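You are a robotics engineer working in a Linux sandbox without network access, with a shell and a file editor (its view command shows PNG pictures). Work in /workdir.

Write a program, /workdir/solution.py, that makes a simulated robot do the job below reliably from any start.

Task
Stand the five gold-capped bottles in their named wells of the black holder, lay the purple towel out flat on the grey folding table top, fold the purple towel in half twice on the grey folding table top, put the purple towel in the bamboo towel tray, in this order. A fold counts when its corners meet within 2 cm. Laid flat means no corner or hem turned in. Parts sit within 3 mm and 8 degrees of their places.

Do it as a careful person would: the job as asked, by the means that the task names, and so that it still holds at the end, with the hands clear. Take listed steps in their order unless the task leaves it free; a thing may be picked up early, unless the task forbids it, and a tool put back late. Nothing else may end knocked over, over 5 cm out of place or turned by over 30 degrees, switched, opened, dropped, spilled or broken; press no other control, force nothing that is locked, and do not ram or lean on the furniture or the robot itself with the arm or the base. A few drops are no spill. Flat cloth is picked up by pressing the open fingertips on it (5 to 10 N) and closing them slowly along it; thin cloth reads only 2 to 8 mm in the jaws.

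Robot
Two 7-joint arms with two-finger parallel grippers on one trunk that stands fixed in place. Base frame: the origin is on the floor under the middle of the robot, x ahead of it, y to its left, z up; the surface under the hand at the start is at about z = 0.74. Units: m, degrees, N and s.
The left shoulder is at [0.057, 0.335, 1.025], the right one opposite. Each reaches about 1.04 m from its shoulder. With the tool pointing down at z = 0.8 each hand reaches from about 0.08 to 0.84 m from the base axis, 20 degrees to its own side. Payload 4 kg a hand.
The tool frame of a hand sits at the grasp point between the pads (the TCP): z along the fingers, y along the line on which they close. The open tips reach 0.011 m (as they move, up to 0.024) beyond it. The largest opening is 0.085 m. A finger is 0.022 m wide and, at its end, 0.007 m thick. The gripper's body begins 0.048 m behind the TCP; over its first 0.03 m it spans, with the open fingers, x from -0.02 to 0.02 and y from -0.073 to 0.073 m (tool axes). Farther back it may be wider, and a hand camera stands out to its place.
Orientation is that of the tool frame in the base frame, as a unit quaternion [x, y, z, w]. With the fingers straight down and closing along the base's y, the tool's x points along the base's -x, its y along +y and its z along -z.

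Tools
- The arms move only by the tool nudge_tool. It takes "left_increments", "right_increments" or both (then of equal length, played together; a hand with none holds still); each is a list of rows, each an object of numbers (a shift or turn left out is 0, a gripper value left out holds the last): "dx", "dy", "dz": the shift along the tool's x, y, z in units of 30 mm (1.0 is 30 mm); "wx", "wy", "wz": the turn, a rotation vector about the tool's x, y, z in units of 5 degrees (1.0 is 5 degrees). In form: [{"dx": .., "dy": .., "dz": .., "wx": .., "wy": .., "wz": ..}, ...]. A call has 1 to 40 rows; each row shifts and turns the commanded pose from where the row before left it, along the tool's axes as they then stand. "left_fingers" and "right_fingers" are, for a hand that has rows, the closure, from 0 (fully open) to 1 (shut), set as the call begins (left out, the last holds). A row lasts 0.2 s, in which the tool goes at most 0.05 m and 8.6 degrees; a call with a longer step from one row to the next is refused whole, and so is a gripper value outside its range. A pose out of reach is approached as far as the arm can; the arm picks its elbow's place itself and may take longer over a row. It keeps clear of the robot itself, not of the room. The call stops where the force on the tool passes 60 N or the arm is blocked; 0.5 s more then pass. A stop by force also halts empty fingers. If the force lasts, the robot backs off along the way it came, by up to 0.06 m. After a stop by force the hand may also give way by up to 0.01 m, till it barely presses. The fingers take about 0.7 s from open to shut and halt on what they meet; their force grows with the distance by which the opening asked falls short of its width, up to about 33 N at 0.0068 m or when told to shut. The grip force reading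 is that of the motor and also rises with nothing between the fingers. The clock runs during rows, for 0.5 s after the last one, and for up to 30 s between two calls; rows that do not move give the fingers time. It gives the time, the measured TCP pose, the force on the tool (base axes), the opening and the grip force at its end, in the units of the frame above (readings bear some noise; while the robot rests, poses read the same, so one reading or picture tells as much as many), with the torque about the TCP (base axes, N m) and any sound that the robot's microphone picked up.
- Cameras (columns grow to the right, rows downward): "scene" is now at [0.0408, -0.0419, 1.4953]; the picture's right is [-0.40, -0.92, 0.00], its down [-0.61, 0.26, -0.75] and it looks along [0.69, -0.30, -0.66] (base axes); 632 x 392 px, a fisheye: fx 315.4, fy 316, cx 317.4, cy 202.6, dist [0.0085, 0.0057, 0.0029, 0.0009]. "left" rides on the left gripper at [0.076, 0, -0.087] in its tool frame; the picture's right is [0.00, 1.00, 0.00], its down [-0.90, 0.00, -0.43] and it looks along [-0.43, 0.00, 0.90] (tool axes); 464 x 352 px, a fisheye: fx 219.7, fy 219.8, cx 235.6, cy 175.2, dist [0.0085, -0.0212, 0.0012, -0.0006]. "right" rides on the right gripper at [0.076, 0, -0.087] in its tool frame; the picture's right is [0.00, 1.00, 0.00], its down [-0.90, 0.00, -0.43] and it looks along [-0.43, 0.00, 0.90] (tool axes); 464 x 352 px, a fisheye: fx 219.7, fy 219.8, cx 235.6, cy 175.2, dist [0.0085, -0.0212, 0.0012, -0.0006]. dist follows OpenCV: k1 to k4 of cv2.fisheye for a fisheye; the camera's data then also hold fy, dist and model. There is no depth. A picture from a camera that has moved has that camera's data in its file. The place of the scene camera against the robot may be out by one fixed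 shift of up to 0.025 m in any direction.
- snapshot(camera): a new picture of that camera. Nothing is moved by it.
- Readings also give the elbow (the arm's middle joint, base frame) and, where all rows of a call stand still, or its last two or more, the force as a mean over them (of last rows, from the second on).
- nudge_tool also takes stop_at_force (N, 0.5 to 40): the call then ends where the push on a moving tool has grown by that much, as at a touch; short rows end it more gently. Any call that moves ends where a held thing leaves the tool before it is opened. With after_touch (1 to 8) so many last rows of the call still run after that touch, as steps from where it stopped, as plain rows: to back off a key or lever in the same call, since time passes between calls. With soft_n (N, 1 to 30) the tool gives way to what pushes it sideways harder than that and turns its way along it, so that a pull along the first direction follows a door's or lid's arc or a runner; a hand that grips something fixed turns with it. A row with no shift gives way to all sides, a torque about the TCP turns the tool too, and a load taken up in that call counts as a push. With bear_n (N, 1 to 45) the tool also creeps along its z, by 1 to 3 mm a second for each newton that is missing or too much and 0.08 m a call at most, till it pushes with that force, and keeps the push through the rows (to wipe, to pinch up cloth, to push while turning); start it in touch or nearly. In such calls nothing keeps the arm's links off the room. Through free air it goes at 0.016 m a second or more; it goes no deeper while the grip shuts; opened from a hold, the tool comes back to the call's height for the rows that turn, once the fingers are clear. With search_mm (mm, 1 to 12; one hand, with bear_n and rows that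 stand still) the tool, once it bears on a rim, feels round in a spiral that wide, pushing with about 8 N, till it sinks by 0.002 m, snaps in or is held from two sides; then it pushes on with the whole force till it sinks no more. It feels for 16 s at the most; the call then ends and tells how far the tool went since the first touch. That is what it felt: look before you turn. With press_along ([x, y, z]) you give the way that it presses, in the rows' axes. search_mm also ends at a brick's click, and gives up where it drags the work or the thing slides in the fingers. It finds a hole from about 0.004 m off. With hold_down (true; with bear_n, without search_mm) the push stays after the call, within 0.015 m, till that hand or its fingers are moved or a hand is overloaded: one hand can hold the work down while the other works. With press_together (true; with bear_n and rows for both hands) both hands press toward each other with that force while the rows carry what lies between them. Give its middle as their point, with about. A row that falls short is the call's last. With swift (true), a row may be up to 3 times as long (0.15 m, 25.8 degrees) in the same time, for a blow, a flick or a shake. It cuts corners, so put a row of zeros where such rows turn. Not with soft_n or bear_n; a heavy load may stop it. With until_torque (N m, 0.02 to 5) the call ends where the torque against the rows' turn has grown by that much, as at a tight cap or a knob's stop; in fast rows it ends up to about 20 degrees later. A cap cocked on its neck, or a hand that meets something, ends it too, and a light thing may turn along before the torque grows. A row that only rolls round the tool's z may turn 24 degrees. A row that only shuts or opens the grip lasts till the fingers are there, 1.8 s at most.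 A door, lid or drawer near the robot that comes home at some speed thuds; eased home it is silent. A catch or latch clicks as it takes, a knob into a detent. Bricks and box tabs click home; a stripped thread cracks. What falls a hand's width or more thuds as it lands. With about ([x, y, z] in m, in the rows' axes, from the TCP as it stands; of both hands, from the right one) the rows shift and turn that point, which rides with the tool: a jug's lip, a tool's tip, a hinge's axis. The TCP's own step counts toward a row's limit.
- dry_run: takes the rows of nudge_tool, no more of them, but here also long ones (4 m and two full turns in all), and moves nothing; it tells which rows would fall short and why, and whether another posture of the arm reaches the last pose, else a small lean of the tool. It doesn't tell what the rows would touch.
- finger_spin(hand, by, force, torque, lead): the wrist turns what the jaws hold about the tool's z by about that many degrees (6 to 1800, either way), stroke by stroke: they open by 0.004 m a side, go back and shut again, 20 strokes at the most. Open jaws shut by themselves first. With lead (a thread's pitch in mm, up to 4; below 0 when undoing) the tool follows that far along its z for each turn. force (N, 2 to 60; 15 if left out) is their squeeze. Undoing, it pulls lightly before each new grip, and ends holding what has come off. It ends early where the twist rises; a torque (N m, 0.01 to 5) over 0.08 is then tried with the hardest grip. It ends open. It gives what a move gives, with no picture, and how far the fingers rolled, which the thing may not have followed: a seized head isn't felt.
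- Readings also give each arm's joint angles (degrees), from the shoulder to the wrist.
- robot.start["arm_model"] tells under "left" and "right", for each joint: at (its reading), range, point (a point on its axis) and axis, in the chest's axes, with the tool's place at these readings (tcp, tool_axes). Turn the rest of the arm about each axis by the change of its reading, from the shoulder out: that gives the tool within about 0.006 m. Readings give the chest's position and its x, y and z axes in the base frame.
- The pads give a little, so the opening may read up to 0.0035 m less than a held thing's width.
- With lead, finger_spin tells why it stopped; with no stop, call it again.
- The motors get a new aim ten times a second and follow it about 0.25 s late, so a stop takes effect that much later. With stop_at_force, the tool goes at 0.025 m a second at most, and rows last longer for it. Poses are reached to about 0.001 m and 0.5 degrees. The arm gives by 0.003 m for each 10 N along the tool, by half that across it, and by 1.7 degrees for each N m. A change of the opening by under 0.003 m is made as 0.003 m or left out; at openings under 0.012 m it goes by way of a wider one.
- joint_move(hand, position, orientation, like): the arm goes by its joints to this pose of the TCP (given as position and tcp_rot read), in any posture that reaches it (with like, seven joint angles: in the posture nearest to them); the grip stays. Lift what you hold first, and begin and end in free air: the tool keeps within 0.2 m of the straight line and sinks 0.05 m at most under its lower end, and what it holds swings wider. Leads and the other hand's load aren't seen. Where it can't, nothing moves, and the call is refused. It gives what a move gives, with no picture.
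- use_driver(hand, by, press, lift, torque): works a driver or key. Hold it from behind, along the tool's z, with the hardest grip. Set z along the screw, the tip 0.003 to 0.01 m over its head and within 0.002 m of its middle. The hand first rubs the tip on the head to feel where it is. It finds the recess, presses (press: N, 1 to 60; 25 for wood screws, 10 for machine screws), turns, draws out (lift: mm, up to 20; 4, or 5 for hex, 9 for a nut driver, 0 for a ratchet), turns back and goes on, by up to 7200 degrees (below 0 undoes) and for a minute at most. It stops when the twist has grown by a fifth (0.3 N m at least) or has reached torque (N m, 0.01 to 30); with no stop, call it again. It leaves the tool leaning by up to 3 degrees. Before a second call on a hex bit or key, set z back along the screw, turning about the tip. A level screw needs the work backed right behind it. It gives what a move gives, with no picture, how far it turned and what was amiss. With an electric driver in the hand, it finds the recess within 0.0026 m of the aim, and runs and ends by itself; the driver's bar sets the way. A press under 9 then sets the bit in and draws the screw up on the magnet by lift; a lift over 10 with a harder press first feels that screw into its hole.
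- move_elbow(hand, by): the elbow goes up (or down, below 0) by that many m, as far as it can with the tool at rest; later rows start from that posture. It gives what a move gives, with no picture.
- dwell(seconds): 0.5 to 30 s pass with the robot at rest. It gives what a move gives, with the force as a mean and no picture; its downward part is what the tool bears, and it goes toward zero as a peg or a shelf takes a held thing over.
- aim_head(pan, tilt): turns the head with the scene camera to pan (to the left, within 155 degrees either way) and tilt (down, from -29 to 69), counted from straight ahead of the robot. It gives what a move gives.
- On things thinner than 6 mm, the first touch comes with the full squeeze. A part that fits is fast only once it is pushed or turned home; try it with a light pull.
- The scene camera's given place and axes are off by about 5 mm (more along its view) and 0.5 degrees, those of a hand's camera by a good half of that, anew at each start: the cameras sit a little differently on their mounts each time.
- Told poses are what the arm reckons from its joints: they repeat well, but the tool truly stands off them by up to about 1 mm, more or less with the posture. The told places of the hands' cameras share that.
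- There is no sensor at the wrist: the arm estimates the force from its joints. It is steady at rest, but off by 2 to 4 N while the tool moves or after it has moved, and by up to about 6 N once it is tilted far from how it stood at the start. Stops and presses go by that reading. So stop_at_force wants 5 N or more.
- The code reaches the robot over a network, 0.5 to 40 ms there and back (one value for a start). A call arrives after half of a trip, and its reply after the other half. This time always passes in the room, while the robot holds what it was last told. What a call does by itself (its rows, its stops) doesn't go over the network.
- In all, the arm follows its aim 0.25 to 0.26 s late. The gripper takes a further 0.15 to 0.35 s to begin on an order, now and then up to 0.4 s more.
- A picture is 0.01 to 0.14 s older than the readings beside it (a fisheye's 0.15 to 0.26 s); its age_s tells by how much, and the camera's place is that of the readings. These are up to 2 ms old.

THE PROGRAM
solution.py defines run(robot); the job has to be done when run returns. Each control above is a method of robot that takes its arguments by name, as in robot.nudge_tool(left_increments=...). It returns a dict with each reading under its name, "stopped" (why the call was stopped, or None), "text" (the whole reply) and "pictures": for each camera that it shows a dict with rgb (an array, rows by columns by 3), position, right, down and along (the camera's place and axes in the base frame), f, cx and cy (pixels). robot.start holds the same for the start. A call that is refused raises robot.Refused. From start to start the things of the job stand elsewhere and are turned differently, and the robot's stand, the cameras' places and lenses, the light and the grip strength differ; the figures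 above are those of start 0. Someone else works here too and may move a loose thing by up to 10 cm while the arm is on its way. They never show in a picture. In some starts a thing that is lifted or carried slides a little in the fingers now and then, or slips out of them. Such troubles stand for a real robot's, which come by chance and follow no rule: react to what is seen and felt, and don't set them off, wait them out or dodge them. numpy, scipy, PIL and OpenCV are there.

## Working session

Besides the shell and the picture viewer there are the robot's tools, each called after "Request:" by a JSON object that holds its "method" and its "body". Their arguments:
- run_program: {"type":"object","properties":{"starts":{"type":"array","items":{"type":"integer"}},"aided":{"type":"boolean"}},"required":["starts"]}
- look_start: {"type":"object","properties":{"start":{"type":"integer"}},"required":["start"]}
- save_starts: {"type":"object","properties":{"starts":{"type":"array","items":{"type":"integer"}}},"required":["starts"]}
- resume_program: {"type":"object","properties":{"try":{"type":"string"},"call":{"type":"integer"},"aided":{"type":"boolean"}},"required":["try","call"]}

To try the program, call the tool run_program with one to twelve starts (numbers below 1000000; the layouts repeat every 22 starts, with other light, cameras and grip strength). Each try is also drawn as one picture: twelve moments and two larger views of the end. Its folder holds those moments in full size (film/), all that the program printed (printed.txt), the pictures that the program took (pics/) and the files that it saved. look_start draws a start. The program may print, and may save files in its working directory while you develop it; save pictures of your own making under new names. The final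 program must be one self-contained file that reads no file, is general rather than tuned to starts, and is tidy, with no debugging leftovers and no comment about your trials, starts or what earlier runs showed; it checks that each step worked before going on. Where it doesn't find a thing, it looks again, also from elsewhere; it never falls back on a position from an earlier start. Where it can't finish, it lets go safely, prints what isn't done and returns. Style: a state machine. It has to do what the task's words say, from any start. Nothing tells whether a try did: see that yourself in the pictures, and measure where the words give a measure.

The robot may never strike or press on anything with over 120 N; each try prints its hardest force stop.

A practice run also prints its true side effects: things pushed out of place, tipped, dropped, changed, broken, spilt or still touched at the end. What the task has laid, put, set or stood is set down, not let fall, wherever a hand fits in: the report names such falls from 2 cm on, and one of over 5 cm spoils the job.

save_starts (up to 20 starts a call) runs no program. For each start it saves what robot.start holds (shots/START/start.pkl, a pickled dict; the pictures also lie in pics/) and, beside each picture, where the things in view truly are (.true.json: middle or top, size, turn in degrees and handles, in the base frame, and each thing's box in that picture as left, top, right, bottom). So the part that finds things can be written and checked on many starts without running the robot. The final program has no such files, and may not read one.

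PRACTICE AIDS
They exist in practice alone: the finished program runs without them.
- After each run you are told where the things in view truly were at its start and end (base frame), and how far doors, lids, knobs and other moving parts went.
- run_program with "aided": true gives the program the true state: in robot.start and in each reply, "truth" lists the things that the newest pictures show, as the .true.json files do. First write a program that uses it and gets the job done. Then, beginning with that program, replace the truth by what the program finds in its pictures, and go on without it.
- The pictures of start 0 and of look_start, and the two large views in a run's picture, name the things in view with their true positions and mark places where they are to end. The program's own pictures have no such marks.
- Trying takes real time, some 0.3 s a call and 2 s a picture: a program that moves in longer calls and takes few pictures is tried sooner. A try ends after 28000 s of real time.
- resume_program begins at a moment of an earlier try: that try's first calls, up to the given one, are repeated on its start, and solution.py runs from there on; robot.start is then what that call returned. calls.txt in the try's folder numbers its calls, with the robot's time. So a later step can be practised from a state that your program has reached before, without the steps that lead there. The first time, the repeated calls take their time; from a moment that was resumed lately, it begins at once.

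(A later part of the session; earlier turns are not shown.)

```bash
cd /workdir; cat src/a_base.py src/d_towel.py src/e_plans.py
```

```text
"""Stand five bottles in their wells, then spread the towel, fold it twice and put it in the tray.

The program is a state machine (class Job). Every state looks first, acts, and names the next
state; a step that did not work leads back to a look. The left hand's camera does the measuring,
after it has been calibrated on the labels of the holder.

A pose is the vector [x, y, z, yaw, lean_x, lean_y]: the TCP in the base frame, the turn of the
downward tool about the vertical, and the direction and angle by which the fingers lean.
Units are metres, degrees and newtons.
"""
import collections
import copy
import itertools

import cv2
import numpy as np
from scipy import ndimage, optimize
from scipy.spatial.transform import Rotation

LEFT, RIGHT = "left", "right"
HANDS = (LEFT, RIGHT)
SIDE = {LEFT: 1, RIGHT: -1}

# The robot
SHOULDER = {LEFT: np.array([0.057, 0.335, 1.025]), RIGHT: np.array([0.057, -0.335, 1.025])}
UPPER_ARM, FOREARM, WRIST_TO_TCP = 0.4208, 0.3143, 0.3095
WRIST_NEAREST, WRIST_FARTHEST, WRIST_BEND = 0.275, 0.705, 102.0
YAW_MIDDLE, YAW_SPAN = 140.0, 140.0
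FULL_OPENING = 0.0853
CAMERA_ON_TOOL = np.array([0.076, 0.0, -0.087])
VIEWING_LEAN = 6.0
POINTING_DOWN = Rotation.from_quat([0, 1, 0, 0])

# The things
TABLE_Z = 0.74
TABLE_SIZE = np.array([0.6, 1.26])
TRAY_SIZE, TRAY_FLOOR_Z, TRAY_RIM_Z = 0.235, 0.745, 0.762
HOLDER_SIZE, HOLDER_TOP_Z = np.array([0.068, 0.232]), 0.762
WELL_PITCH, WELL_FLOOR_Z = 0.0456, 0.747
LABEL_WIDTH = 0.016
BOTTLE_WIDTH, BODY_HEIGHT, BOTTLE_HEIGHT, CAP_RADIUS = 0.028, 0.04, 0.074, 0.008
TOWEL_SIDE, TOWEL_Z = 0.316, 0.743

# Tints, as the logarithms of red and of blue over green, relative to the table top
BOTTLE_TINTS = {"white": np.array([0.043, -0.043]), "red": np.array([0.62, -0.04]),
                "pink": np.array([0.29, 0.04]), "blue": np.array([-0.19, 0.2]),
                "green": np.array([-0.26, -0.31])}
BAMBOO, PURPLE = np.array([0.25, -0.37]), np.array([0.28, 0.42])

SQUARE = np.array([[0.5, 0.5], [-0.5, 0.5], [-0.5, -0.5], [0.5, -0.5]])


class Setback(Exception):
    """A step did not go as planned."""


# ---------------------------------------------------------------------------------------------
# Geometry
# ---------------------------------------------------------------------------------------------

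def norm(vector):
    return np.linalg.norm(vector, axis=-1)


def unit(vector):
    return vector / np.maximum(norm(vector), 1e-9)[..., None]


def direction(degrees):
    return np.stack([np.cos(np.radians(degrees)), np.sin(np.radians(degrees))], -1)


def heading(vector):
    return np.degrees(np.arctan2(vector[..., 1], vector[..., 0]))


def wrap(degrees, period=360.0):
    return (degrees + period / 2) % period - period / 2


def turned(points, degrees):
    """Plane points turned about the origin."""
    return np.asarray(points) @ direction(np.array([degrees, degrees + 90.0]))


def at_height(points, z):
    points = np.asarray(points, float)
    return np.concatenate([points[..., :2], np.broadcast_to(z, points.shape[:-1])[..., None]], -1)


def pose_at(xy, z, yaw, lean=(0.0, 0.0)):
    return np.array([xy[0], xy[1], z, yaw, lean[0], lean[1]], float)


def shifted(pose, xy=(0.0, 0.0), z=0.0):
    return pose + pose_at(xy, z, 0.0)


def leaning(lean):
    return Rotation.from_rotvec([lean[1], -lean[0], 0.0], degrees=True)


def rotation_of(pose):
    return leaning(pose[4:]) * Rotation.from_euler("z", pose[3], degrees=True) * POINTING_DOWN


def pose_from(position, rotation, near_yaw):
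    axis = rotation.apply([0, 0, 1])
    lean = unit(axis[:2]) * np.degrees(np.arccos(np.clip(-axis[2], -1, 1)))
    yaw = (leaning(lean).inv() * rotation * POINTING_DOWN.inv()).as_rotvec(degrees=True)[2]
    return pose_at(position, position[2], near_yaw + wrap(yaw - near_yaw), lean)


def tool_axis(pose):
    sine, cosine = direction(norm(pose[4:]))[::-1]
    return np.array([*unit(pose[4:]) * sine, -cosine])


def tip_length(opening):
    """How far the fingertips reach beyond the TCP."""
    return np.interp(opening, [0.025, 0.042, 0.051, 0.068, 0.085],
                     [0.024, 0.0222, 0.0208, 0.0168, 0.0107])


def tip_of(pose):
    return pose[:3] + tool_axis(pose) * tip_length(0.0)


def tip_pose(xy, z, yaw, lean=(0.0, 0.0), opening=0.0):
    """The pose that puts the point between the fingertips at xy, z."""
    pose = pose_at(xy, z, yaw, lean)
    pose[:3] -= tool_axis(pose) * tip_length(opening)
    return pose


def strain(hand, pose):
    """1 where a pose is too far off or bends the wrist too much, -1 where too near, else 0."""
    axis = tool_axis(pose)
    to_wrist = pose[:3] - WRIST_TO_TCP * axis - SHOULDER[hand]
    span = norm(to_wrist)
    if not WRIST_NEAREST < span < WRIST_FARTHEST:
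        return 1 if span >= WRIST_FARTHEST else -1
    along = to_wrist / span
    cosine = (FOREARM ** 2 + span ** 2 - UPPER_ARM ** 2) / (2 * FOREARM * span)
    forearm = along * cosine - unit([0, 0, 1] - along * along[2]) * np.sqrt(1 - cosine ** 2)
    return int(forearm @ axis < np.cos(np.radians(WRIST_BEND)))


def within_reach(hand, pose, pivot=None):
    """The pose, leaned about a pivot (the fingertips) as little as the arm needs to reach it."""
    pivot = tip_of(pose) if pivot is None else pivot
    arm = rotation_of(pose).inv().apply(pose[:3] - pivot)
    outward = unit(pivot[:2] - SHOULDER[hand][:2])
    pose = pose.copy()
    while strain(hand, pose) and norm(pose[4:]) < 75:
        pose[4:] += 0.5 * outward * strain(hand, pose)
        pose[:3] = pivot + rotation_of(pose).apply(arm)
    return pose


def usable_yaws(hand, yaw, period):
    """The equivalents of a yaw that the wrist can take."""
    middle = SIDE[hand] * YAW_MIDDLE
    options = middle + wrap(yaw - middle, period) + period * np.arange(-2, 3)
    return [option for option in options if abs(option - middle) <= YAW_SPAN]


def subdivide(paths, step, turn=8.0):
    """Equally many poses for each hand along their waypoints, the first ones left out."""
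    legs = [np.diff(path, axis=0) for path in paths.values()]
    sizes = [np.maximum(norm(leg[:, :3]) / step, (abs(leg[:, 3]) + norm(leg[:, 4:])) / turn)
             for leg in legs]
    counts = np.maximum(1, np.ceil(np.max(sizes, 0))).astype(int)
    return {hand: [a + (b - a) * (i + 1) / count
                   for a, b, count in zip(path, path[1:], counts) for i in range(count)]
            for hand, path in paths.items()}


# ---------------------------------------------------------------------------------------------
# Motion
# ---------------------------------------------------------------------------------------------

class Arms:
    """Moves the hands through poses of the base frame and keeps the newest readings."""

    MAX_ROWS = 40

    def __init__(self, robot):
        self.robot = robot
        self.pose = {}
        for hand in HANDS:
            roll = robot.start[hand + "_joint angles"][6]
            self.pose[hand] = pose_at((0, 0), 0, SIDE[hand] * (YAW_MIDDLE - roll))
        self.take(robot.start)

    def take(self, reading):
        self.reading = reading
        for hand in HANDS:
            rotation = Rotation.from_quat(reading[hand + "_tcp_rot"])
            self.pose[hand] = pose_from(reading[hand + "_position"], rotation, self.pose[hand][3])

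    def opening(self, hand):
        return self.reading[hand + "_grip_width"]

    def rows(self, hand, poses):
        rows = []
        for a, b in zip([self.pose[hand]] + poses, poses):
            back = rotation_of(a).inv()
            shift = back.apply(b[:3] - a[:3]) / 0.03
            turn = (back * rotation_of(b)).as_rotvec(degrees=True) / 5.0
            rows.append(dict(zip(("dx", "dy", "dz", "wx", "wy", "wz"), map(float, [*shift, *turn]))))
        return rows

    def waypoints(self, targets):
        return {hand: [self.pose[hand], *np.atleast_2d(path)] for hand, path in targets.items()}

    def move(self, targets, step=0.045, opening=None, rest=0, lean_freely=False, **options):
        """Go through the waypoints of each hand. Tells whether an awaited touch ended the move."""
        poses = subdivide(self.waypoints(targets), step)
        if lean_freely:
            eased = {hand: [within_reach(hand, pose) for pose in poses[hand]] for hand in poses}
            poses = subdivide(self.waypoints(eased), 0.049, 8.4)
        poses = {hand: path + path[-1:] * rest for hand, path in poses.items()}
        if opening is not None:
            closure = float(np.clip(1 - opening / FULL_OPENING, 0, 1))
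            options.update({hand + "_fingers": closure for hand in poses})
        for first in range(0, max(map(len, poses.values())), self.MAX_ROWS):
            part = {hand: path[first:first + self.MAX_ROWS] for hand, path in poses.items()}
            rows = {hand + "_increments": self.rows(hand, path) for hand, path in part.items()}
            reading = self.robot.nudge_tool(**rows, **options)
            for hand, path in part.items():
                self.pose[hand] = path[len(path) // 2 if reading["stopped"] else -1]
            self.take(reading)
            if "short by" in reading["text"]:
                raise Setback("a pose was out of reach")
            if reading["stopped"]:
                if "stop_at_force" in options and "left the tool" not in reading["stopped"]:
                    return True
                raise Setback(reading["stopped"])
        return False

    def shift(self, hands, xy=(0.0, 0.0), z=0.0, **options):
        return self.move({hand: shifted(self.pose[hand], xy, z) for hand in hands}, **options)

    def set_opening(self, hands, opening, **options):
        self.shift(hands, opening=opening, **options)

    def travel(self, targets, clear_z, **options):
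        """Go to the targets by way of a height that is clear of the things on the table."""
        paths = {}
        for hand, target in targets.items():
            ends = (self.pose[hand], target)
            paths[hand] = [shifted(end, z=max(0.0, clear_z - end[2])) for end in ends] + [target]
        self.move(paths, lean_freely=True, **options)

    def can_follow(self, targets):
        """Whether the hands could pass through these waypoints."""
        poses = subdivide(self.waypoints(targets), 0.2, 60.0)
        rows = {hand + "_increments": self.rows(hand, path) for hand, path in poses.items()}
        try:
            reply = self.robot.dry_run(**rows)
        except self.robot.Refused:
            return False
        return not any("would fall short" in key for key in reply)


# ---------------------------------------------------------------------------------------------
# Pictures
# ---------------------------------------------------------------------------------------------

class Grid:
    """A level raster in the base frame: rows run along x, columns along y."""

    def __init__(self, centre, size, cell):
        self.cell = cell
        self.shape = tuple(np.round(np.broadcast_to(size, 2) / cell).astype(int))
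        self.origin = np.asarray(centre)[:2] - (np.array(self.shape) - 1) * cell / 2
        self.points = self.place(np.stack(np.indices(self.shape), -1))

    def place(self, index):
        return self.origin + np.asarray(index) * self.cell

    def best(self, score):
        return self.place(np.unravel_index(np.argmax(score), self.shape))

    def read(self, image, points):
        index = np.moveaxis((points - self.origin) / self.cell, -1, 0)
        return ndimage.map_coordinates(image, index, order=1, output=float, mode="nearest")


class Box:
    """A level rectangle."""

    def __init__(self, centre, yaw, size):
        self.centre, self.yaw, self.size = np.array(centre[:2]), yaw, np.broadcast_to(size, 2)

    def place(self, local):
        return self.centre + turned(local, self.yaw)

    def local(self, points):
        return turned(points[..., :2] - self.centre, -self.yaw)

    def distance(self, points):
        """How far points lie outside; negative within."""
        return (abs(self.local(points)) - self.size / 2).max(-1)

    def corners(self):
        return self.place(SQUARE * self.size)


class View:
    """A fisheye picture with its camera. mount corrects the camera's told place and axes."""

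    def __init__(self, picture, mount=np.zeros(6)):
        self.picture = picture
        axes = np.array([picture[key] for key in ("right", "down", "along")])
        self.position = picture["position"] + mount[:3] @ axes
        self.axes = Rotation.from_rotvec(mount[3:]).as_matrix() @ axes
        self.image = picture["rgb"]

    def rays(self, points):
        """The directions of points of the room, in the camera's axes."""
        return unit((points - self.position) @ self.axes.T)

    def hits(self, rays, z):
        """Where rays meet the level z."""
        along = rays @ self.axes
        reach = (z - self.position[2]) / np.minimum(along[..., 2], -1e-3)
        return self.position[:2] + along[..., :2] * reach[..., None]

    def pixels(self, points):
        x, y, z = np.moveaxis(self.rays(points), -1, 0)
        radius = np.maximum(np.hypot(x, y), 1e-9)
        angle = np.arctan2(radius, z)
        scale = angle * np.polyval([*self.picture["dist"][::-1], 1.0], angle ** 2) / radius
        return np.stack([self.picture["cx"] + self.picture["f"] * x * scale,
                         self.picture["cy"] + self.picture["fy"] * y * scale], -1)

    def pixel_rays(self):
        """The ray of every pixel; the slight distortion is left out."""
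        rows, columns = np.indices(self.image.shape[:2])
        plane = np.stack([(columns - self.picture["cx"]) / self.picture["f"],
                          (rows - self.picture["cy"]) / self.picture["fy"]], -1)
        angle = norm(plane)[..., None]
        return np.concatenate([unit(plane) * np.sin(angle), np.cos(angle)], -1)

    def sample(self, image, points, z):
        """The values that an image of this view has at a sheet of points on the level z."""
        pixels = self.pixels(at_height(points, z)).astype(np.float32)
        return cv2.remap(image.astype(np.float32), pixels[..., 0], pixels[..., 1], cv2.INTER_CUBIC)

    def balance(self, table):
        """Express brightness and tint relative to the table top, whatever the light."""
        spots = table.place(Grid((0, 0), table.size - 0.06, 0.01).points)
        colours = self.sample(self.image, spots, TABLE_Z).reshape(-1, 3)
        grey = (colours.min(1) > 60) & (colours.max(1) < 1.35 * colours.min(1))
        reference = np.median(colours[grey], 0) if grey.sum() > 30 else np.full(3, 150.0)
        self.colour = self.image / reference
        logs = np.log(self.colour + 0.03)
        self.brightness = logs.mean(-1)
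        self.tint = logs[..., [0, 2]] - logs[..., [1]]
        return self

    def like_table(self):
        tint = cv2.GaussianBlur(self.tint, (0, 0), 1.0)
        return (norm(tint) < 0.045) & (abs(self.brightness) < 0.45)

    def hidden(self):
        """The dark areas that reach in from the picture's lower edge: the hand and the lens rim."""
        labels, _ = ndimage.label((self.brightness < -0.8) & (norm(self.tint) < 0.3))
        return np.isin(labels, labels[-1][labels[-1] > 0])

    def likeness(self, tint, hue_range=25.0):
        """0 at the table's tint and at other hues, 1 at the given tint."""
        same_hue = abs(wrap(heading(self.tint) - heading(tint))) < hue_range
        return np.where(same_hue, self.tint @ tint / (tint @ tint), 0.0)


def viewpoint(xy, height, yaw):
    """The pose in which the left camera looks down on xy, which shows above the fingers."""
    pose = pose_at(xy, TABLE_Z + height, yaw, direction(yaw + 180.0) * VIEWING_LEAN)
    pose[:3] -= rotation_of(pose).apply(CAMERA_ON_TOOL)
    return within_reach(LEFT, pose, at_height(xy, TABLE_Z))
# ---------------------------------------------------------------------------------------------
# Measuring the towel
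# ---------------------------------------------------------------------------------------------

def fitted_line(points):
    """A point of the best line, its direction from the first point to the last, and the misfit."""
    middle = points.mean(0)
    along, across = np.linalg.svd(points - middle, full_matrices=False)[2]
    along = along * np.sign(along @ (points[-1] - points[0]))
    return middle, along, np.std((points - middle) @ across)


class Corner:
    """A point of the outline. doubt is low where it looks like a corner of the towel itself."""

    def __init__(self, ring):
        (a, ahead, bend_a), (b, back, bend_b) = fitted_line(ring[3:21]), fitted_line(ring[-3:-21:-1])
        self.sides = np.array([ahead, back])
        self.angle = (heading(back) - heading(ahead)) % 360
        self.inward = heading(ahead) + self.angle / 2
        meeting = a + ahead * np.linalg.lstsq(np.stack([ahead, -back], 1), b - a, rcond=None)[0][0]
        self.bluntness = norm(ring - meeting).min()
        self.point = meeting if self.bluntness < 0.005 else ring[0]
        self.doubt = (abs(self.angle - 90) / 12 + max(self.bluntness - 0.0015, 0) / 0.003
                      + (bend_a + bend_b) / 0.002)

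    def aims_at(self, other):
        """The angle between the way to another corner and the nearer one of the two sides."""
        return abs(wrap(heading(self.sides) - heading(other.point - self.point))).min()


class Outline:
    """The towel's outline: a counter-clockwise ring of points, 2 mm apart."""

    def __init__(self, ring, whole):
        self.ring, self.whole = ring, whole
        self.cover = cv2.contourArea(np.float32(ring)) / TOWEL_SIDE ** 2
        centre, size, yaw = cv2.minAreaRect(np.float32(ring * 1000))
        self.box = Box(np.array(centre) / 1000, yaw, np.array(size) / 1000)
        angles = (heading(np.roll(ring, 12, 0) - ring) - heading(np.roll(ring, -12, 0) - ring)) % 360
        peaks = (angles == ndimage.minimum_filter1d(angles, 21, mode="wrap")) & (angles < 140)
        self.corners = [Corner(np.roll(ring, -index, 0)) for index in np.flatnonzero(peaks)]

    def flat_corners(self):
        """The four corners if the towel lies flat with nothing turned in, else None."""
        points = np.array([corner.point for corner in self.corners])
        if len(points) != 4 or max(corner.doubt for corner in self.corners) > 1.5:
            return None
        sides = norm(points - np.roll(points, 1, 0))
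        return points if abs(sides - TOWEL_SIDE).max() < 0.009 and self.cover > 0.965 else None

    def upright_box(self):
        """The smallest box round the towel, with the side that points ahead as its x."""
        yaw = wrap(self.box.yaw, 90)
        return Box(self.box.centre, yaw, np.ptp(turned(self.ring, -yaw), axis=0))

    def rim_point(self, origin, way):
        """Where a line from a point within crosses the outline."""
        along, across = turned(self.ring - origin, -way).T
        return origin + np.median(along[(along > 0) & (abs(across) < 0.012)]) * direction(way)

    def hems(self):
        """Ordered pairs of corners that may be the ends of one hem, each with its doubt."""
        for a, b in itertools.permutations(self.corners, 2):
            length = norm(a.point - b.point)
            if 0.19 < length < TOWEL_SIDE + 0.025:
                yield a, b, (a.doubt + b.doubt + abs(length - TOWEL_SIDE) / 0.04
                             + (a.aims_at(b) + b.aims_at(a)) / 30)


def find_towel(view, table, z=TOWEL_Z, cell=0.001):
    """The outline of the largest purple area over the table, or None."""
    grid = Grid(table.centre, table.size + 0.2, cell)
    purple = view.sample(view.likeness(PURPLE, 32) * (view.brightness > -1.6), grid.points, z)
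    mask = cv2.GaussianBlur(purple.clip(0, 1), (0, 0), 0.001 / cell) > 0.5
    contours = cv2.findContours(np.uint8(mask), cv2.RETR_EXTERNAL, cv2.CHAIN_APPROX_NONE)[0]
    contour = max(contours, key=cv2.contourArea, default=None)
    if contour is None or cv2.contourArea(contour) * cell ** 2 < 0.004:
        return None
    ring = ndimage.gaussian_filter1d(grid.place(contour[:, 0, ::-1]), 1.0, axis=0, mode="wrap")
    if cv2.contourArea(np.float32(ring), oriented=True) < 0:
        ring = ring[::-1]
    arc = np.cumsum(norm(ring - np.roll(ring, 1, 0)))
    even = np.linspace(0, arc[-1], int(arc[-1] / 0.002), endpoint=False)
    ring = np.stack([np.interp(even, arc, axis, period=arc[-1]) for axis in ring.T], 1)
    hidden = ndimage.maximum_filter(view.hidden(), 5, mode="constant", cval=True)
    return Outline(ring, whole=not view.sample(hidden, ring[None], z).max() > 0.5)
# ---------------------------------------------------------------------------------------------
# Planning the pinches
# ---------------------------------------------------------------------------------------------

Pinch = collections.namedtuple("Pinch", "opening inset tilt")
LOOSE_PINCH = Pinch(0.052, 0.02, 4.0)
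CORNER_PINCH = Pinch(0.042, 0.015, 4.0)
EDGE_PINCH = Pinch(0.032, 0.012, 10.0)
STACK_PINCH = Pinch(0.07, 0.03, 8.0)
SIDE_LEANS = sorted(range(-33, 34, 3), key=abs)


def pinch_pose(pinch, point, inward, yaw, side_lean):
    """The fingertips on the table, astride the towel's rim, the outer one a little lower."""
    lean = pinch.tilt * direction(inward) + side_lean * direction(yaw)
    middle = point + pinch.inset * direction(inward) + 0.008 * np.tanh(side_lean / 10) * direction(yaw)
    rise = np.sin(np.radians([abs(side_lean), pinch.tilt])) @ (0.011, pinch.opening / 2 + 0.004)
    return tip_pose(middle, TABLE_Z + rise, yaw, lean, pinch.opening)


def corner_pinches(hand, corner, pinch):
    """The ways to pinch a corner, as (cost, pose, heading from the outer finger to the inner)."""
    for skew in (0, -14, 14, -28, 28):
        inward = corner.inward + skew
        for yaw in usable_yaws(hand, inward + 90, 180):
            poses = (pinch_pose(pinch, corner.point, inward, yaw, lean) for lean in SIDE_LEANS)
            pose = next((pose for pose in poses if not strain(hand, pose)), None)
            if pose is not None:
                yield (norm(pose[4:]) / 25) ** 2 + (skew / 20) ** 2, pose, inward


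def hem_grips(corners):
    """The best pinch of each hand on the ends of a hem, and its yaw once the hem is held square."""
    swing = wrap(90 - heading(corners[LEFT].point - corners[RIGHT].point))
    total, grips = (swing / 70) ** 2, {}
    for hand, corner in corners.items():
        options = []
        for cost, pose, inward in corner_pinches(hand, corner, LOOSE_PINCH):
            slant = SIDE[hand] * wrap(inward + swing)
            square = -45 if abs(slant) < 90 else -45 + 180 * np.sign(slant)
            yaw = pose[3] + swing + SIDE[hand] * (square - slant)
            if abs(yaw - SIDE[hand] * YAW_MIDDLE) <= YAW_SPAN:
                options.append((cost, len(options), pose, yaw))
        if not options:
            return np.inf, None
        cost, _, *grips[hand] = min(options)
        total += cost
    return total, grips


def fold_path(hand, pinch, point, inward, goal, goal_height, turn):
    """The pinch and the arc of a fold, leaned to the side as far as the arm needs all the way."""
    phases = np.linspace(0, np.pi, 9)[1:]
    yaws = [yaw for yaw in usable_yaws(hand, inward + 90, 180)
            if abs(yaw + turn - SIDE[hand] * YAW_MIDDLE) <= YAW_SPAN]
    for lean, yaw in itertools.product(SIDE_LEANS, sorted(yaws, key=abs, reverse=True)):
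        path = [pinch_pose(pinch, point, inward, yaw, lean)]
        start = point + pinch.inset * direction(inward)
        for phase, part in zip(phases, (1 - np.cos(phases)) / 2):
            height = 0.01 + (goal_height - 0.01) * part + 0.11 * np.sin(phase)
            now = yaw + turn * part
            middle = start + (goal - start) * part + 0.008 * np.tanh(lean / 10) * direction(now)
            path.append(tip_pose(middle, TABLE_Z + height, now,
                                 lean * direction(now) + pinch.tilt * (1 - part) * direction(inward)))
        if not any(strain(hand, pose) for pose in path):
            return path
    return None
```

```bash
cd /workdir; cat src/m_job.py src/n_towel.py src/z_end.py
```

```text
# ---------------------------------------------------------------------------------------------
# The job
# ---------------------------------------------------------------------------------------------

CLEAR_Z = 0.88          # a TCP this high passes over everything on the table
GRASP_HEIGHT = 0.049    # of the TCP over the foot of a standing bottle
BOTTLE_OPENING = 0.046
HEM_SPAN = 0.276        # between the fingertips, with a hem held taut
FIRST_FOLD_GOAL = {LEFT: (-0.066, -0.018), RIGHT: (-0.066, 0.03)}
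SECOND_FOLD_GOAL = (0.0, -0.034)
MAX_VISITS = 30


def swept(waypoints):
    return np.concatenate([np.linspace(a, b, 30) for a, b in zip(waypoints, waypoints[1:])])


class Job:
    """The states. Each one returns the next, or None at the end."""

    def __init__(self, robot):
        self.robot = robot
        self.arms = Arms(robot)
        self.mount = np.zeros(6)
        self.table = self.tray = self.holder = self.wells = None
        self.wanted, self.bottles, self.bottle_name = [], {}, None
        self.undone = ["bottles in their wells", "towel laid flat", "first fold", "second fold",
                       "towel in the tray"]
        self.work_spot = self.towel = self.towel_centre = self.grips = None
        self.spreads_in_a_row = 0
        self.chance = np.random.default_rng(0)
        self.resume = self.survey
        self.setbacks = collections.Counter()

    def run(self, state):
        visits = collections.Counter()
        while state and visits[state] < MAX_VISITS:
            visits[state] += 1
            try:
                state = state()
            except (Setback, self.robot.Refused) as trouble:
                print(f"{state.__name__}: {trouble}")
                state = self.recover
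        self.finish()

    def done(self, step):
        if step in self.undone:
            self.undone.remove(step)

    # --- Looking -----------------------------------------------------------------------------

    def park(self, hands):
        """Take the hands aside, out of the way of the cameras and of each other."""
        sides = {LEFT: self.arms.pose[LEFT][1] + 0.05, RIGHT: -0.64}
        if self.table:
            sides = {LEFT: self.table.centre[1] + 0.6, RIGHT: min(self.table.centre[1] - 0.45, -0.64)}
        aside = {hand: pose_at((0.36, sides[hand]), 1.02, SIDE[hand] * YAW_MIDDLE) for hand in hands}
        if any(norm((aside[hand] - self.arms.pose[hand])[:3]) > 0.02 for hand in hands):
            self.arms.travel(aside, CLEAR_Z + 0.05)

    def scene(self):
        view = View(self.robot.snapshot(camera="scene")["pictures"]["scene"])
        return view.balance(self.table) if self.table else view

    def picture(self, hand=LEFT):
        picture = self.robot.snapshot(camera=hand)["pictures"][hand]
        return View(picture, self.mount * (hand == LEFT)).balance(self.table)

    def look_from(self, xy, height, yaw, opening=FULL_OPENING):
        self.arms.travel({LEFT: viewpoint(xy, height, yaw)}, CLEAR_Z, opening=opening, rest=2)
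        return self.picture()

    def locate_holder(self, view):
        """Measure the holder in this view, where it was or anywhere else."""
        holder, _ = fit_holder([view], self.holder, self.mount)
        if holder is None or read_labels(view, holder) != self.wells:
            guess = find_holder(view, self.table)
            holder = guess and fit_holder([view], guess, self.mount)[0]
        if holder is None or read_labels(view, holder) != self.wells:
            return False
        self.holder = holder
        return True

    # --- Getting ready -----------------------------------------------------------------------

    def survey(self):
        self.park(HANDS)
        for pan, tilt in ((-15, 52), (-30, 58), (0, 48), (-40, 50), (15, 55)):
            self.robot.aim_head(pan=pan, tilt=tilt)
            view = self.scene()
            self.table = find_table(view)
            if self.table:
                view.balance(self.table)
                self.tray, self.holder = find_tray(view, self.table), find_holder(view, self.table)
                if self.tray and self.holder:
                    self.overview = view
                    return self.calibrate
        print("The table with the tray and the holder is not to be seen.")
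        return None

    def calibrate(self):
        """Find the holder and the error of the camera's mount from views of unlike direction."""
        views = [self.look_from(self.holder.centre, 0.36, 180)]
        holder = find_holder(views[0], self.table)
        if holder is None:
            raise Setback("the holder is not where it was seen")
        for along, yaw in ((0.09, 180), (-0.09, 180), (-0.03, 90), (0.0, 10)):
            views.append(self.look_from(holder.place((0, along)), 0.21, yaw))
        holder, mount = fit_holder(views, holder, self.mount, calibrate=True)
        self.wells = holder and read_labels(place_camera(views[-1], mount), holder)
        if not self.wells:
            raise Setback("the views of the holder do not agree")
        self.holder, self.mount = holder, mount
        self.table = fit_table([place_camera(view, mount) for view in views], self.table)
        return self.check_wells

    # --- Bottles -----------------------------------------------------------------------------

    def check_wells(self):
        self.resume, self.bottle_name = self.check_wells, None
        for height in (0.22, 0.42, 0.22):
            view = self.look_from(self.holder.place((-0.04, 0)), height, 180)
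            expected = self.holder.centre
            if self.locate_holder(view) and height < 0.3 and norm(self.holder.centre - expected) < 0.03:
                break
        else:
            return self.survey
        finder = BottleFinder(view, self.table, self.holder)
        self.wanted = []
        for name, index in self.wells.items():
            place = Bottle(well_centre(self.holder, index), self.holder.yaw, WELL_FLOOR_Z)
            bottle = finder.near(name, place)
            if bottle is None or norm(bottle.centre - place.centre) > 0.005:
                self.wanted.append(name)
        if self.wanted:
            return self.find_bottles
        self.done("bottles in their wells")
        return self.find_work_spot

    def find_bottles(self):
        """Look down on the table, where they were last and all round, till all are found."""
        spots = [self.holder.place((-0.17, 0.07))]
        spots += [self.bottles[name].centre for name in self.wanted if name in self.bottles]
        spots += [self.holder.place(local) for local in
                  ((-0.27, 0.07), (0.0, 0.0), (-0.15, -0.15), (0.15, 0.05), (0.05, -0.2))]
        found, visited = {}, []
        while spots and len(found) < len(self.wanted):
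            spot = spots.pop(0)
            if any(norm(spot - earlier) < 0.06 for earlier in visited):
                continue
            visited.append(spot)
            finder = BottleFinder(self.look_from(spot, 0.33, 100), self.table, self.holder)
            for name in set(self.wanted) - set(found):
                bottle = finder.search(name)
                if bottle and norm(bottle.centre - spot) < (0.08 if bottle.lying else 0.18):
                    found[name] = bottle
                elif bottle:
                    spots.insert(0, bottle.centre)
        self.bottles = found
        if not found:
            print("Not found:", ", ".join(self.wanted), "bottle")
            return self.find_work_spot
        self.bottle_name = min(found, key=lambda name: (
            self.setbacks[name] // 2, found[name].lying, self.in_the_way(name),
            self.holder.distance(found[name].centre)))
        return self.pick_up_fallen if found[self.bottle_name].lying else self.pick_bottle

    def route(self, name):
        """From a bottle to the front of its well and into it."""
        well = well_centre(self.holder, self.wells[name])
        return [self.bottles[name].centre, well - 0.05 * direction(self.holder.yaw), well]

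    def gap_to_others(self, name, points):
        gaps = [other.distance(points).min() for key, other in self.bottles.items() if key != name]
        for key in set(self.wells) - set(self.wanted):
            gaps.append(norm(points - well_centre(self.holder, self.wells[key])).min())
        return min(gaps, default=1.0)

    def in_the_way(self, name):
        return self.gap_to_others(name, swept(self.route(name))) < 0.039

    def bottle_grasp(self, name, yaws, z):
        """Of the grasps at these yaws, the one with room for the fingers and the least lean."""
        bottle, options = self.bottles[name], []
        for yaw, lean in itertools.product(yaws, np.arange(-30, 31, 3)):
            pose = pose_at(bottle.centre, z, yaw, direction(yaw) * lean)
            if not strain(LEFT, pose):
                jaws = swept([bottle.centre + 0.045 * side * direction(yaw + 90) for side in (1, -1)])
                room = min(self.gap_to_others(name, jaws), 0.04)
                liked = YAW_MIDDLE + 90 * (self.setbacks[name] % 2)
                options.append((abs(lean) + abs(yaw - liked) / 20 - 1000 * room, len(options), pose))
        if not options:
            raise Setback(f"the {name} bottle is out of reach")
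        return min(options)[2]

    def hover_over_bottle(self, grasp_height, period):
        """Measure the chosen bottle from just above it, and give the pose for its grasp."""
        name = self.bottle_name
        bottle = self.bottles[name]
        z = bottle.foot_z + grasp_height
        grasp = self.bottle_grasp(name, usable_yaws(LEFT, bottle.yaw, period), z)
        hover = shifted(grasp, z=bottle.foot_z + 0.11 - z)
        self.arms.travel({LEFT: hover}, CLEAR_Z, opening=BOTTLE_OPENING, rest=2)
        bottle = BottleFinder(self.picture(), self.table, self.holder).near(name, bottle)
        if bottle is None:
            raise Setback(f"the {name} bottle is not where it was seen")
        self.bottles[name] = bottle
        grasp = self.bottle_grasp(name, [grasp[3] + wrap(bottle.yaw - grasp[3], period)], z)
        self.arms.move({LEFT: shifted(grasp, z=hover[2] - z)})
        return grasp

    def close_on_bottle(self):
        self.arms.set_opening([LEFT], 0.0)
        if not self.holds_bottle():
            self.arms.set_opening([LEFT], BOTTLE_OPENING)
            raise Setback("the jaws did not close on the bottle's sides")

    def holds_bottle(self):
        return abs(self.arms.opening(LEFT) - BOTTLE_WIDTH) < 0.002

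    def pick_bottle(self):
        grasp = self.hover_over_bottle(GRASP_HEIGHT, 90)
        if self.arms.move({LEFT: grasp}, step=0.01, stop_at_force=8):
            raise Setback("the fingers met something above the bottle")
        self.close_on_bottle()
        return self.insert_bottle

    def over_well(self, grasp, foot_z):
        """The pose that holds the grasped bottle square over its well, jaws across the row."""
        index = self.wells[self.bottle_name]
        yaws = usable_yaws(LEFT, self.holder.yaw + 90, 180)
        yaw = min(yaws, key=lambda option: abs(option - grasp[3]))
        return pose_at(well_centre(self.holder, index), foot_z + GRASP_HEIGHT, yaw,
                       turned(grasp[4:], yaw - grasp[3]))

    def insert_bottle(self):
        name, arms = self.bottle_name, self.arms
        grasp = arms.pose[LEFT]
        low = self.bottles[name].foot_z == TABLE_Z and not self.in_the_way(name)
        foot_z = TABLE_Z + (BODY_HEIGHT + 0.007 if low else BOTTLE_HEIGHT + 0.018)
        above = self.over_well(grasp, foot_z)
        front = shifted(above, self.route(name)[1] - above[:2])
        arms.move({LEFT: shifted(grasp, z=above[2] - grasp[2])}, step=0.015)
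        arms.move({LEFT: front}, step=0.025, lean_freely=True, rest=2)
        holder, _ = fit_holder([self.picture()], self.holder, self.mount)
        if holder is None or norm(holder.centre - self.holder.centre) > 0.004:
            if not self.locate_holder(self.look_from(self.holder.centre, 0.3, above[3], None)):
                raise Setback("the holder is not where it was seen")
            above = self.over_well(grasp, TABLE_Z + BOTTLE_HEIGHT + 0.018)
        arms.move({LEFT: above}, step=0.025)
        for offset in (0.0, 0.003, -0.003, 0.006, -0.006):
            aside = offset * direction(above[3])
            clear, entered, seated = (shifted(self.over_well(grasp, z), aside) for z in
                                      (HOLDER_TOP_Z + 0.008, HOLDER_TOP_Z - 0.007, WELL_FLOOR_Z + 0.001))
            arms.move({LEFT: clear}, step=0.012)
            if not arms.move({LEFT: entered}, step=0.0025, stop_at_force=11):
                break
            arms.shift([LEFT], z=0.008)
        else:
            raise Setback(f"the {name} bottle did not go into its well")
        arms.move({LEFT: seated}, step=0.003, stop_at_force=14)
        arms.set_opening([LEFT], 0.04)
        arms.shift([LEFT], z=0.055, step=0.02)
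        self.bottles[name] = Bottle(seated[:2], self.holder.yaw, WELL_FLOOR_Z)
        return self.check_wells

    def spare_spot(self):
        """A place on the table with room all round, within easy reach of the left hand."""
        grid, room = free_room(self.overview, self.table)
        for name, bottle in self.bottles.items():
            if name != self.bottle_name:
                room = np.minimum(room, norm(grid.points - bottle.centre) - 0.04)
        reach = norm(grid.points - SHOULDER[LEFT][:2])
        return grid.best(10 * np.minimum(room, 0.1) - abs(reach - 0.64) + 0.2 * grid.points[..., 0])

    def set_down(self, pose):
        """Lower what the left hand holds till it rests, let go and draw back."""
        self.arms.move({LEFT: shifted(pose, z=0.018)}, step=0.015)
        self.arms.move({LEFT: shifted(pose, z=-0.008)}, step=0.004, stop_at_force=6)
        self.arms.set_opening([LEFT], BOTTLE_OPENING)
        back = -0.06 * tool_axis(pose)
        self.arms.shift([LEFT], back[:2], back[2], step=0.02)

    def pick_up_fallen(self):
        """Lay a fallen bottle on the spare spot with its cap toward the robot."""
        bottle, spot = self.bottles[self.bottle_name], self.spare_spot()
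        if norm(bottle.centre - spot) < 0.03 and abs(wrap(bottle.yaw - 195)) < 15:
            return self.stand_up_fallen
        turn = wrap(195 - bottle.yaw)
        grasp = self.hover_over_bottle(0.027, 180)
        self.arms.move({LEFT: shifted(grasp, z=0.035)}, step=0.015)
        self.arms.move({LEFT: grasp}, step=0.005, stop_at_force=6)
        self.close_on_bottle()
        yaw = min(usable_yaws(LEFT, grasp[3] + turn, 360), default=YAW_MIDDLE,
                  key=lambda option: abs(option - grasp[3]))
        height = self.arms.pose[LEFT][2] - bottle.foot_z
        down = pose_at(spot, TABLE_Z + height, yaw, turned(grasp[4:], yaw - grasp[3]))
        self.arms.travel({LEFT: shifted(down, z=0.05)}, CLEAR_Z - 0.02, step=0.025)
        self.set_down(within_reach(LEFT, down))
        self.bottles[self.bottle_name] = Bottle(spot, 195, lying=True)
< truncated lines 301-306 >
...      view = self.look_from(self.bottles[name].centre, 0.2, 100)
        bottle = BottleFinder(view, self.table, self.holder).near(name, self.bottles[name])
        if bottle is None:
            raise Setback(f"the {name} bottle is not where it was seen")
        yaw = wrap(bottle.yaw - 180)
        grasp = pose_at(bottle.centre - 0.009 * direction(yaw), TABLE_Z + 0.029, yaw,
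                        slant * direction(yaw))
        self.arms.travel({LEFT: shifted(grasp, z=0.05)}, CLEAR_Z, opening=BOTTLE_OPENING)
        self.arms.move({LEFT: grasp}, step=0.01, rest=1)
        self.close_on_bottle()
        outward = heading(bottle.centre - SHOULDER[LEFT][:2])
        upright = pose_at(bottle.centre, TABLE_Z + BODY_HEIGHT / 2 + 0.009, outward + 180,
                          (90 - slant) * direction(outward))
        self.arms.move({LEFT: [shifted(grasp, z=0.04), shifted(upright, z=0.04)]}, step=0.02,
                       lean_freely=True)
        self.set_down(upright)
        return self.find_bottles
    # --- Handling cloth ----------------------------------------------------------------------

    def holds_cloth(self, hand):
        return 0.0012 < self.arms.opening(hand) < 0.022

    def pinch(self, poses, opening):
        """Press the open fingertips on the cloth, close them along it and lift it a little."""
        arms = self.arms
        arms.travel({hand: shifted(pose, z=0.04) for hand, pose in poses.items()}, CLEAR_Z,
                    opening=opening)
        arms.move({hand: shifted(pose, z=0.008) for hand, pose in poses.items()}, step=0.012)
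        arms.shift(poses, rest=4, bear_n=7)
        arms.set_opening(poses, 0.0, rest=3, bear_n=7)
        arms.shift(poses, z=0.012, step=0.006, rest=1)
        if not all(map(self.holds_cloth, poses)):
            raise Setback("the fingers caught no cloth")

    def release(self, hands, opening=0.04):
        self.arms.set_opening(hands, opening)
        self.arms.shift(hands, z=0.08, step=0.02, lean_freely=True)

    def lower_cloth(self, hands):
        """Bring what the hands still hold down on the work spot, and let go of it."""
        paths = {}
        for hand in hands:
            pose = self.arms.pose[hand]
            over = pose_at(self.work_spot + (0.0, SIDE[hand] * 0.12), pose[2], pose[3])
            paths[hand] = [over, shifted(over, z=TABLE_Z + 0.055 - over[2])]
        if max(self.arms.pose[hand][2] for hand in hands) > TABLE_Z + 0.07:
            self.arms.move(paths, step=0.03, lean_freely=True)
        self.release(hands)

    def measure_towel(self, height=0.48, z=TOWEL_Z):
        """Look down on the towel, and again from elsewhere till all of it shows."""
        self.park([RIGHT])
        spots = [self.towel_centre, self.work_spot, self.tray.centre, self.table.place((0.0, -0.3))]
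        self.towel = None
        for attempt in range(5):
            self.view = self.look_from(spots[0], height + 0.02 * attempt, 180)
            self.towel = find_towel(self.view, self.table, z)
            if self.towel is None:
                spots.append(spots.pop(0))
            elif self.towel.whole and norm(self.towel.box.centre - spots[0]) < height / 6:
                break
            else:
                spots[0] = self.towel.box.centre
        if self.towel is None:
            raise Setback("the towel is not to be seen")
        self.towel_centre = self.towel.box.centre

    # --- Laying the towel flat ---------------------------------------------------------------

    def find_work_spot(self):
        """Choose the free place for the flat towel that the hands reach best."""
        self.resume = self.find_work_spot
        self.park(HANDS)
        view = self.scene()
        self.tray = find_tray(view, self.table) or self.tray
        towel = find_towel(view, self.table, cell=0.003)
        grid, room = free_room(view, self.table,
                               ndimage.binary_dilation(view.likeness(PURPLE, 32) > 0.4, iterations=5))
        far_corners = {hand: grid.points + (TOWEL_SIDE / 2, SIDE[hand] * TOWEL_SIDE / 2) for hand in HANDS}
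        stretch = sum((norm(far_corners[hand] - SHOULDER[hand][:2]) - 0.66).clip(0) for hand in HANDS)
        crowding = (0.52 - grid.points[..., 0]).clip(0)
        self.work_spot = grid.best(3 * room.clip(0, 0.2) + 0.2 * room - stretch - 3 * crowding)
        self.towel_centre = towel.box.centre if towel else self.work_spot
        return self.look_at_towel

    def look_at_towel(self):
        self.resume = self.look_at_towel
        self.measure_towel()
        corners = self.towel.flat_corners()
        if corners is not None:
            self.done("towel laid flat")
            self.grips = self.plan_first_fold(corners)
            if self.grips:
                self.spreads_in_a_row = 0
                return self.fold_once
        self.grips = self.plan_spread() if self.spreads_in_a_row < 3 and self.towel.cover > 0.35 else None
        return self.spread if self.grips else self.shake_out

    def plan_spread(self):
        """The grips on the likeliest hem that both hands can take at once, or None."""
        options = []
        for left, right, doubt in self.towel.hems():
            cost, grips = hem_grips({LEFT: left, RIGHT: right})
            if doubt < 11 and grips:
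                options.append((doubt + cost + self.chance.random(), grips))
        for _, grips in sorted(options, key=lambda option: option[0]):
            paths = {hand: [within_reach(hand, shifted(pose, z=0.15)), pose]
                     for hand, (pose, _) in grips.items()}
            if self.arms.can_follow(paths):
                return grips
        return None

    def shake_out(self):
        """Hang the towel from one corner and draw it out along the table."""
        self.spreads_in_a_row = 0
        start, end = self.work_spot + (0.0, -0.27), self.work_spot + (0.0, 0.17)
        options = []
        for hand, corner in itertools.product(HANDS, self.towel.corners):
            hanging = within_reach(hand, pose_at(start, TABLE_Z + 0.48, 0.0))
            for cost, pose, inward in corner_pinches(hand, corner, LOOSE_PINCH):
                cost += corner.doubt + (norm(hanging[4:]) / 30) ** 2 + self.chance.random()
                options.append((cost, hand, pose, inward))
        if not options:
            raise Setback("no corner of the towel is within reach")
        _, hand, pose, inward = min(options, key=lambda option: option[0])
        self.park(set(HANDS) - {hand})
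        self.pinch({hand: pose}, LOOSE_PINCH.opening)
        yaw = min(usable_yaws(hand, pose[3] + self.twist() - inward, 360) or [pose[3]],
                  key=lambda option: abs(option - pose[3]))
        self.arms.move({hand: [pose_at(pose[:2], TABLE_Z + 0.3, pose[3]),
                               pose_at((pose[:2] + start) / 2, TABLE_Z + 0.49, (pose[3] + yaw) / 2),
                               pose_at(start, TABLE_Z + 0.49, yaw)]},
                       step=0.03, lean_freely=True, rest=5)
        self.arms.move({hand: [pose_at(start + (0.0, 0.05), TABLE_Z + 0.43, yaw),
                               pose_at(end, TABLE_Z + 0.04, yaw)]}, step=0.02, lean_freely=True)
        self.release([hand])
        self.towel_centre = (start + end) / 2
        return self.look_at_towel

    def twist(self):
        return 180

    def spread(self):
        """Hang the towel from both ends of a hem and lay it down, drawing it toward the robot."""
        self.spreads_in_a_row += 1
        arms = self.arms

        def held(ahead, height, apart):
            return {hand: pose_at(self.work_spot + (ahead, SIDE[hand] * apart / 2), TABLE_Z + height, yaw)
                    for hand, (_, yaw) in self.grips.items()}

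        def through(*stations):
            return {hand: [station[hand] for station in stations] for hand in HANDS}

        def apart():
            return norm(tip_of(arms.pose[LEFT]) - tip_of(arms.pose[RIGHT]))

        self.pinch({hand: pose for hand, (pose, _) in self.grips.items()}, LOOSE_PINCH.opening)
        slack = min(apart() - 0.015, HEM_SPAN - 0.015)
        lifted = {hand: shifted(arms.pose[hand], z=0.12) for hand in HANDS}
        arms.move(through(lifted, held(0.17, 0.37, slack)), step=0.03, lean_freely=True)
        arms.move(held(0.17, 0.37, HEM_SPAN), step=0.003, lean_freely=True, stop_at_force=7)
        span = min(apart(), HEM_SPAN)
        arms.move(held(0.17, 0.37, span), lean_freely=True, rest=3)
        arms.move(through(held(0.15, 0.31, span), held(-0.08, 0.05, span), held(-0.128, 0.032, span)),
                  step=0.02, lean_freely=True)
        self.release(HANDS)
        self.towel_centre = self.work_spot
        return self.look_at_towel

    # --- Folding -----------------------------------------------------------------------------

    def plan_first_fold(self, corners):
        """The paths that take the two near corners to the far ones, or None if out of reach."""
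        ahead = wrap(self.towel.box.yaw, 90)
        local = Box(corners.mean(0), ahead, 0).local(corners)
        paths = {}
        for hand in HANDS:
            side = SIDE[hand]
            near, far = (corners[np.argmax(local @ (way, side))] for way in (-1, 1))
            goal = far + turned(FIRST_FOLD_GOAL[hand], ahead)
            paths[hand] = fold_path(hand, CORNER_PINCH, near, ahead - side * 45, goal, 0.02, side * 90)
        if abs(ahead) > 15 or not all(paths.values()):
            return None
        return paths if self.table.distance(corners).max() < -0.02 else None

    def fold_once(self):
        ahead = wrap(self.towel.box.yaw, 90)
        self.pinch({hand: path[0] for hand, path in self.grips.items()}, CORNER_PINCH.opening)
        self.arms.move({hand: path[1:] for hand, path in self.grips.items()}, step=0.02, rest=2)
        self.arms.set_opening(HANDS, 0.04)
        self.arms.move({hand: shifted(self.arms.pose[hand], turned((0.03, SIDE[hand] * 0.015), ahead), 0.04)
                        for hand in HANDS}, step=0.015, lean_freely=True)
        self.towel_centre = self.towel_centre + TOWEL_SIDE / 4 * direction(ahead)
        return self.check_first_fold

    def check_first_fold(self):
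        self.measure_towel(0.36, TOWEL_Z + 0.005)
        box = self.towel.upright_box()
        if not (0.14 < box.size[0] < 0.185 and 0.3 < box.size[1] < 0.345):
            return self.look_at_towel
        self.done("first fold")
        return self.fold_twice

    def fold_twice(self):
        box = self.towel.upright_box()
        right, left = (self.towel.rim_point(box.centre, box.yaw + turn) for turn in (-90, 90))
        goal = left + turned(SECOND_FOLD_GOAL, box.yaw)
        path = fold_path(RIGHT, EDGE_PINCH, right, box.yaw + 90, goal, 0.035, 0)
        if not path:
            raise Setback("the folded towel is out of reach")
        self.park([LEFT])
        self.pinch({RIGHT: path[0]}, EDGE_PINCH.opening)
        self.arms.move({RIGHT: path[1:]}, step=0.02, rest=2)
        self.arms.set_opening([RIGHT], 0.025)
        self.arms.shift([RIGHT], 0.05 * direction(box.yaw + 90), 0.015, step=0.008, lean_freely=True)
        self.towel_centre = box.place((0.0, TOWEL_SIDE / 4))
        return self.check_second_fold

    def check_second_fold(self):
        self.measure_towel(0.3, TOWEL_Z + 0.01)
        if not (0.14 < self.towel.box.size.min() and self.towel.box.size.max() < 0.2):
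            return self.look_at_towel
        self.done("second fold")
        return self.stow

    # --- Into the tray -----------------------------------------------------------------------

    def stow(self):
        """Lift the towel by its four corners and lay it in the tray, drawing it along."""
        box = self.towel.upright_box()
        view = self.look_from(self.tray.centre, 0.36, 180)
        self.tray = find_tray(view, self.table)
        if self.tray is None:
            raise Setback("the tray is not where it was seen")
        corner = Corner(np.roll(self.towel.ring, -np.argmax(box.local(self.towel.ring).sum(1)), 0))
        corner.point, corner.inward = box.place(box.size / 2), box.yaw + 225
        _, pose, inward = min(corner_pinches(LEFT, corner, STACK_PINCH),
                              key=lambda option: option[0] + abs(option[1][3] - 135) / 100)
        self.pinch({LEFT: pose}, STACK_PINCH.opening)
        along = wrap(self.tray.yaw, 90) + 45
        yaw, end = pose[3] + wrap(along + 180 - inward), self.tray.centre + 0.068 * direction(along)
        lifting = [tip_pose(pose[:2] + gone * direction(inward), TABLE_Z + height, pose[3])
                   for gone, height in ((0.05, 0.1), (0.08, 0.25))]
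        laying = [tip_pose(end - left * direction(along), TABLE_Z + height, yaw)
                  for left, height in ((0.17, 0.25), (0.17, 0.2), (0.06, 0.09), (0.0, 0.025))]
        self.arms.move({LEFT: lifting + laying[:1]}, step=0.02, lean_freely=True, rest=3)
        self.arms.move({LEFT: laying[1:]}, step=0.012, lean_freely=True, rest=2)
        self.arms.set_opening([LEFT], 0.05)
        self.arms.shift([LEFT], 0.01 * direction(along), 0.06, step=0.01, lean_freely=True)
        self.towel_centre = self.tray.centre
        return self.check_tray

    def check_tray(self):
        self.measure_towel(0.3, TRAY_FLOOR_Z + 0.013)
        self.done("towel in the tray")
        return None
    # --- Trouble and the end -----------------------------------------------------------------

    def let_go(self):
        """Put down whatever the hands hold, and lift them clear."""
        arms = self.arms
        arms.shift([LEFT], rest=1)
        pose = arms.pose[LEFT]
        if self.bottle_name:
            self.setbacks[self.bottle_name] += 1
            self.bottles[self.bottle_name] = Bottle(pose[:2], 0.0)
        if self.bottle_name and self.holds_bottle():
            down = within_reach(LEFT, pose_at(self.spare_spot(), TABLE_Z + GRASP_HEIGHT, *pose[3:4], pose[4:]))
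            arms.travel({LEFT: shifted(down, z=0.05)}, CLEAR_Z + 0.01, step=0.025)
            self.set_down(down)
            self.bottles[self.bottle_name] = Bottle(down[:2], 0.0)
        self.bottle_name = None
        holding = [hand for hand in HANDS if self.holds_cloth(hand)]
        if holding:
            self.lower_cloth(holding)
        arms.set_opening(HANDS, BOTTLE_OPENING)
        for hand in HANDS:
            if arms.pose[hand][2] < CLEAR_Z:
                arms.move({hand: shifted(arms.pose[hand], z=CLEAR_Z - arms.pose[hand][2])},
                          step=0.02, lean_freely=True)

    def recover(self):
        self.let_go()
        return self.resume

    def finish(self):
        try:
            self.let_go()
            self.park(HANDS)
        except (Setback, self.robot.Refused) as trouble:
            print("Could not take the hands aside:", trouble)
        print("Not done: " + "; ".join(self.undone) if self.undone else "The job is done.")


def run(robot):
    job = Job(robot)
    job.run(job.survey)
```

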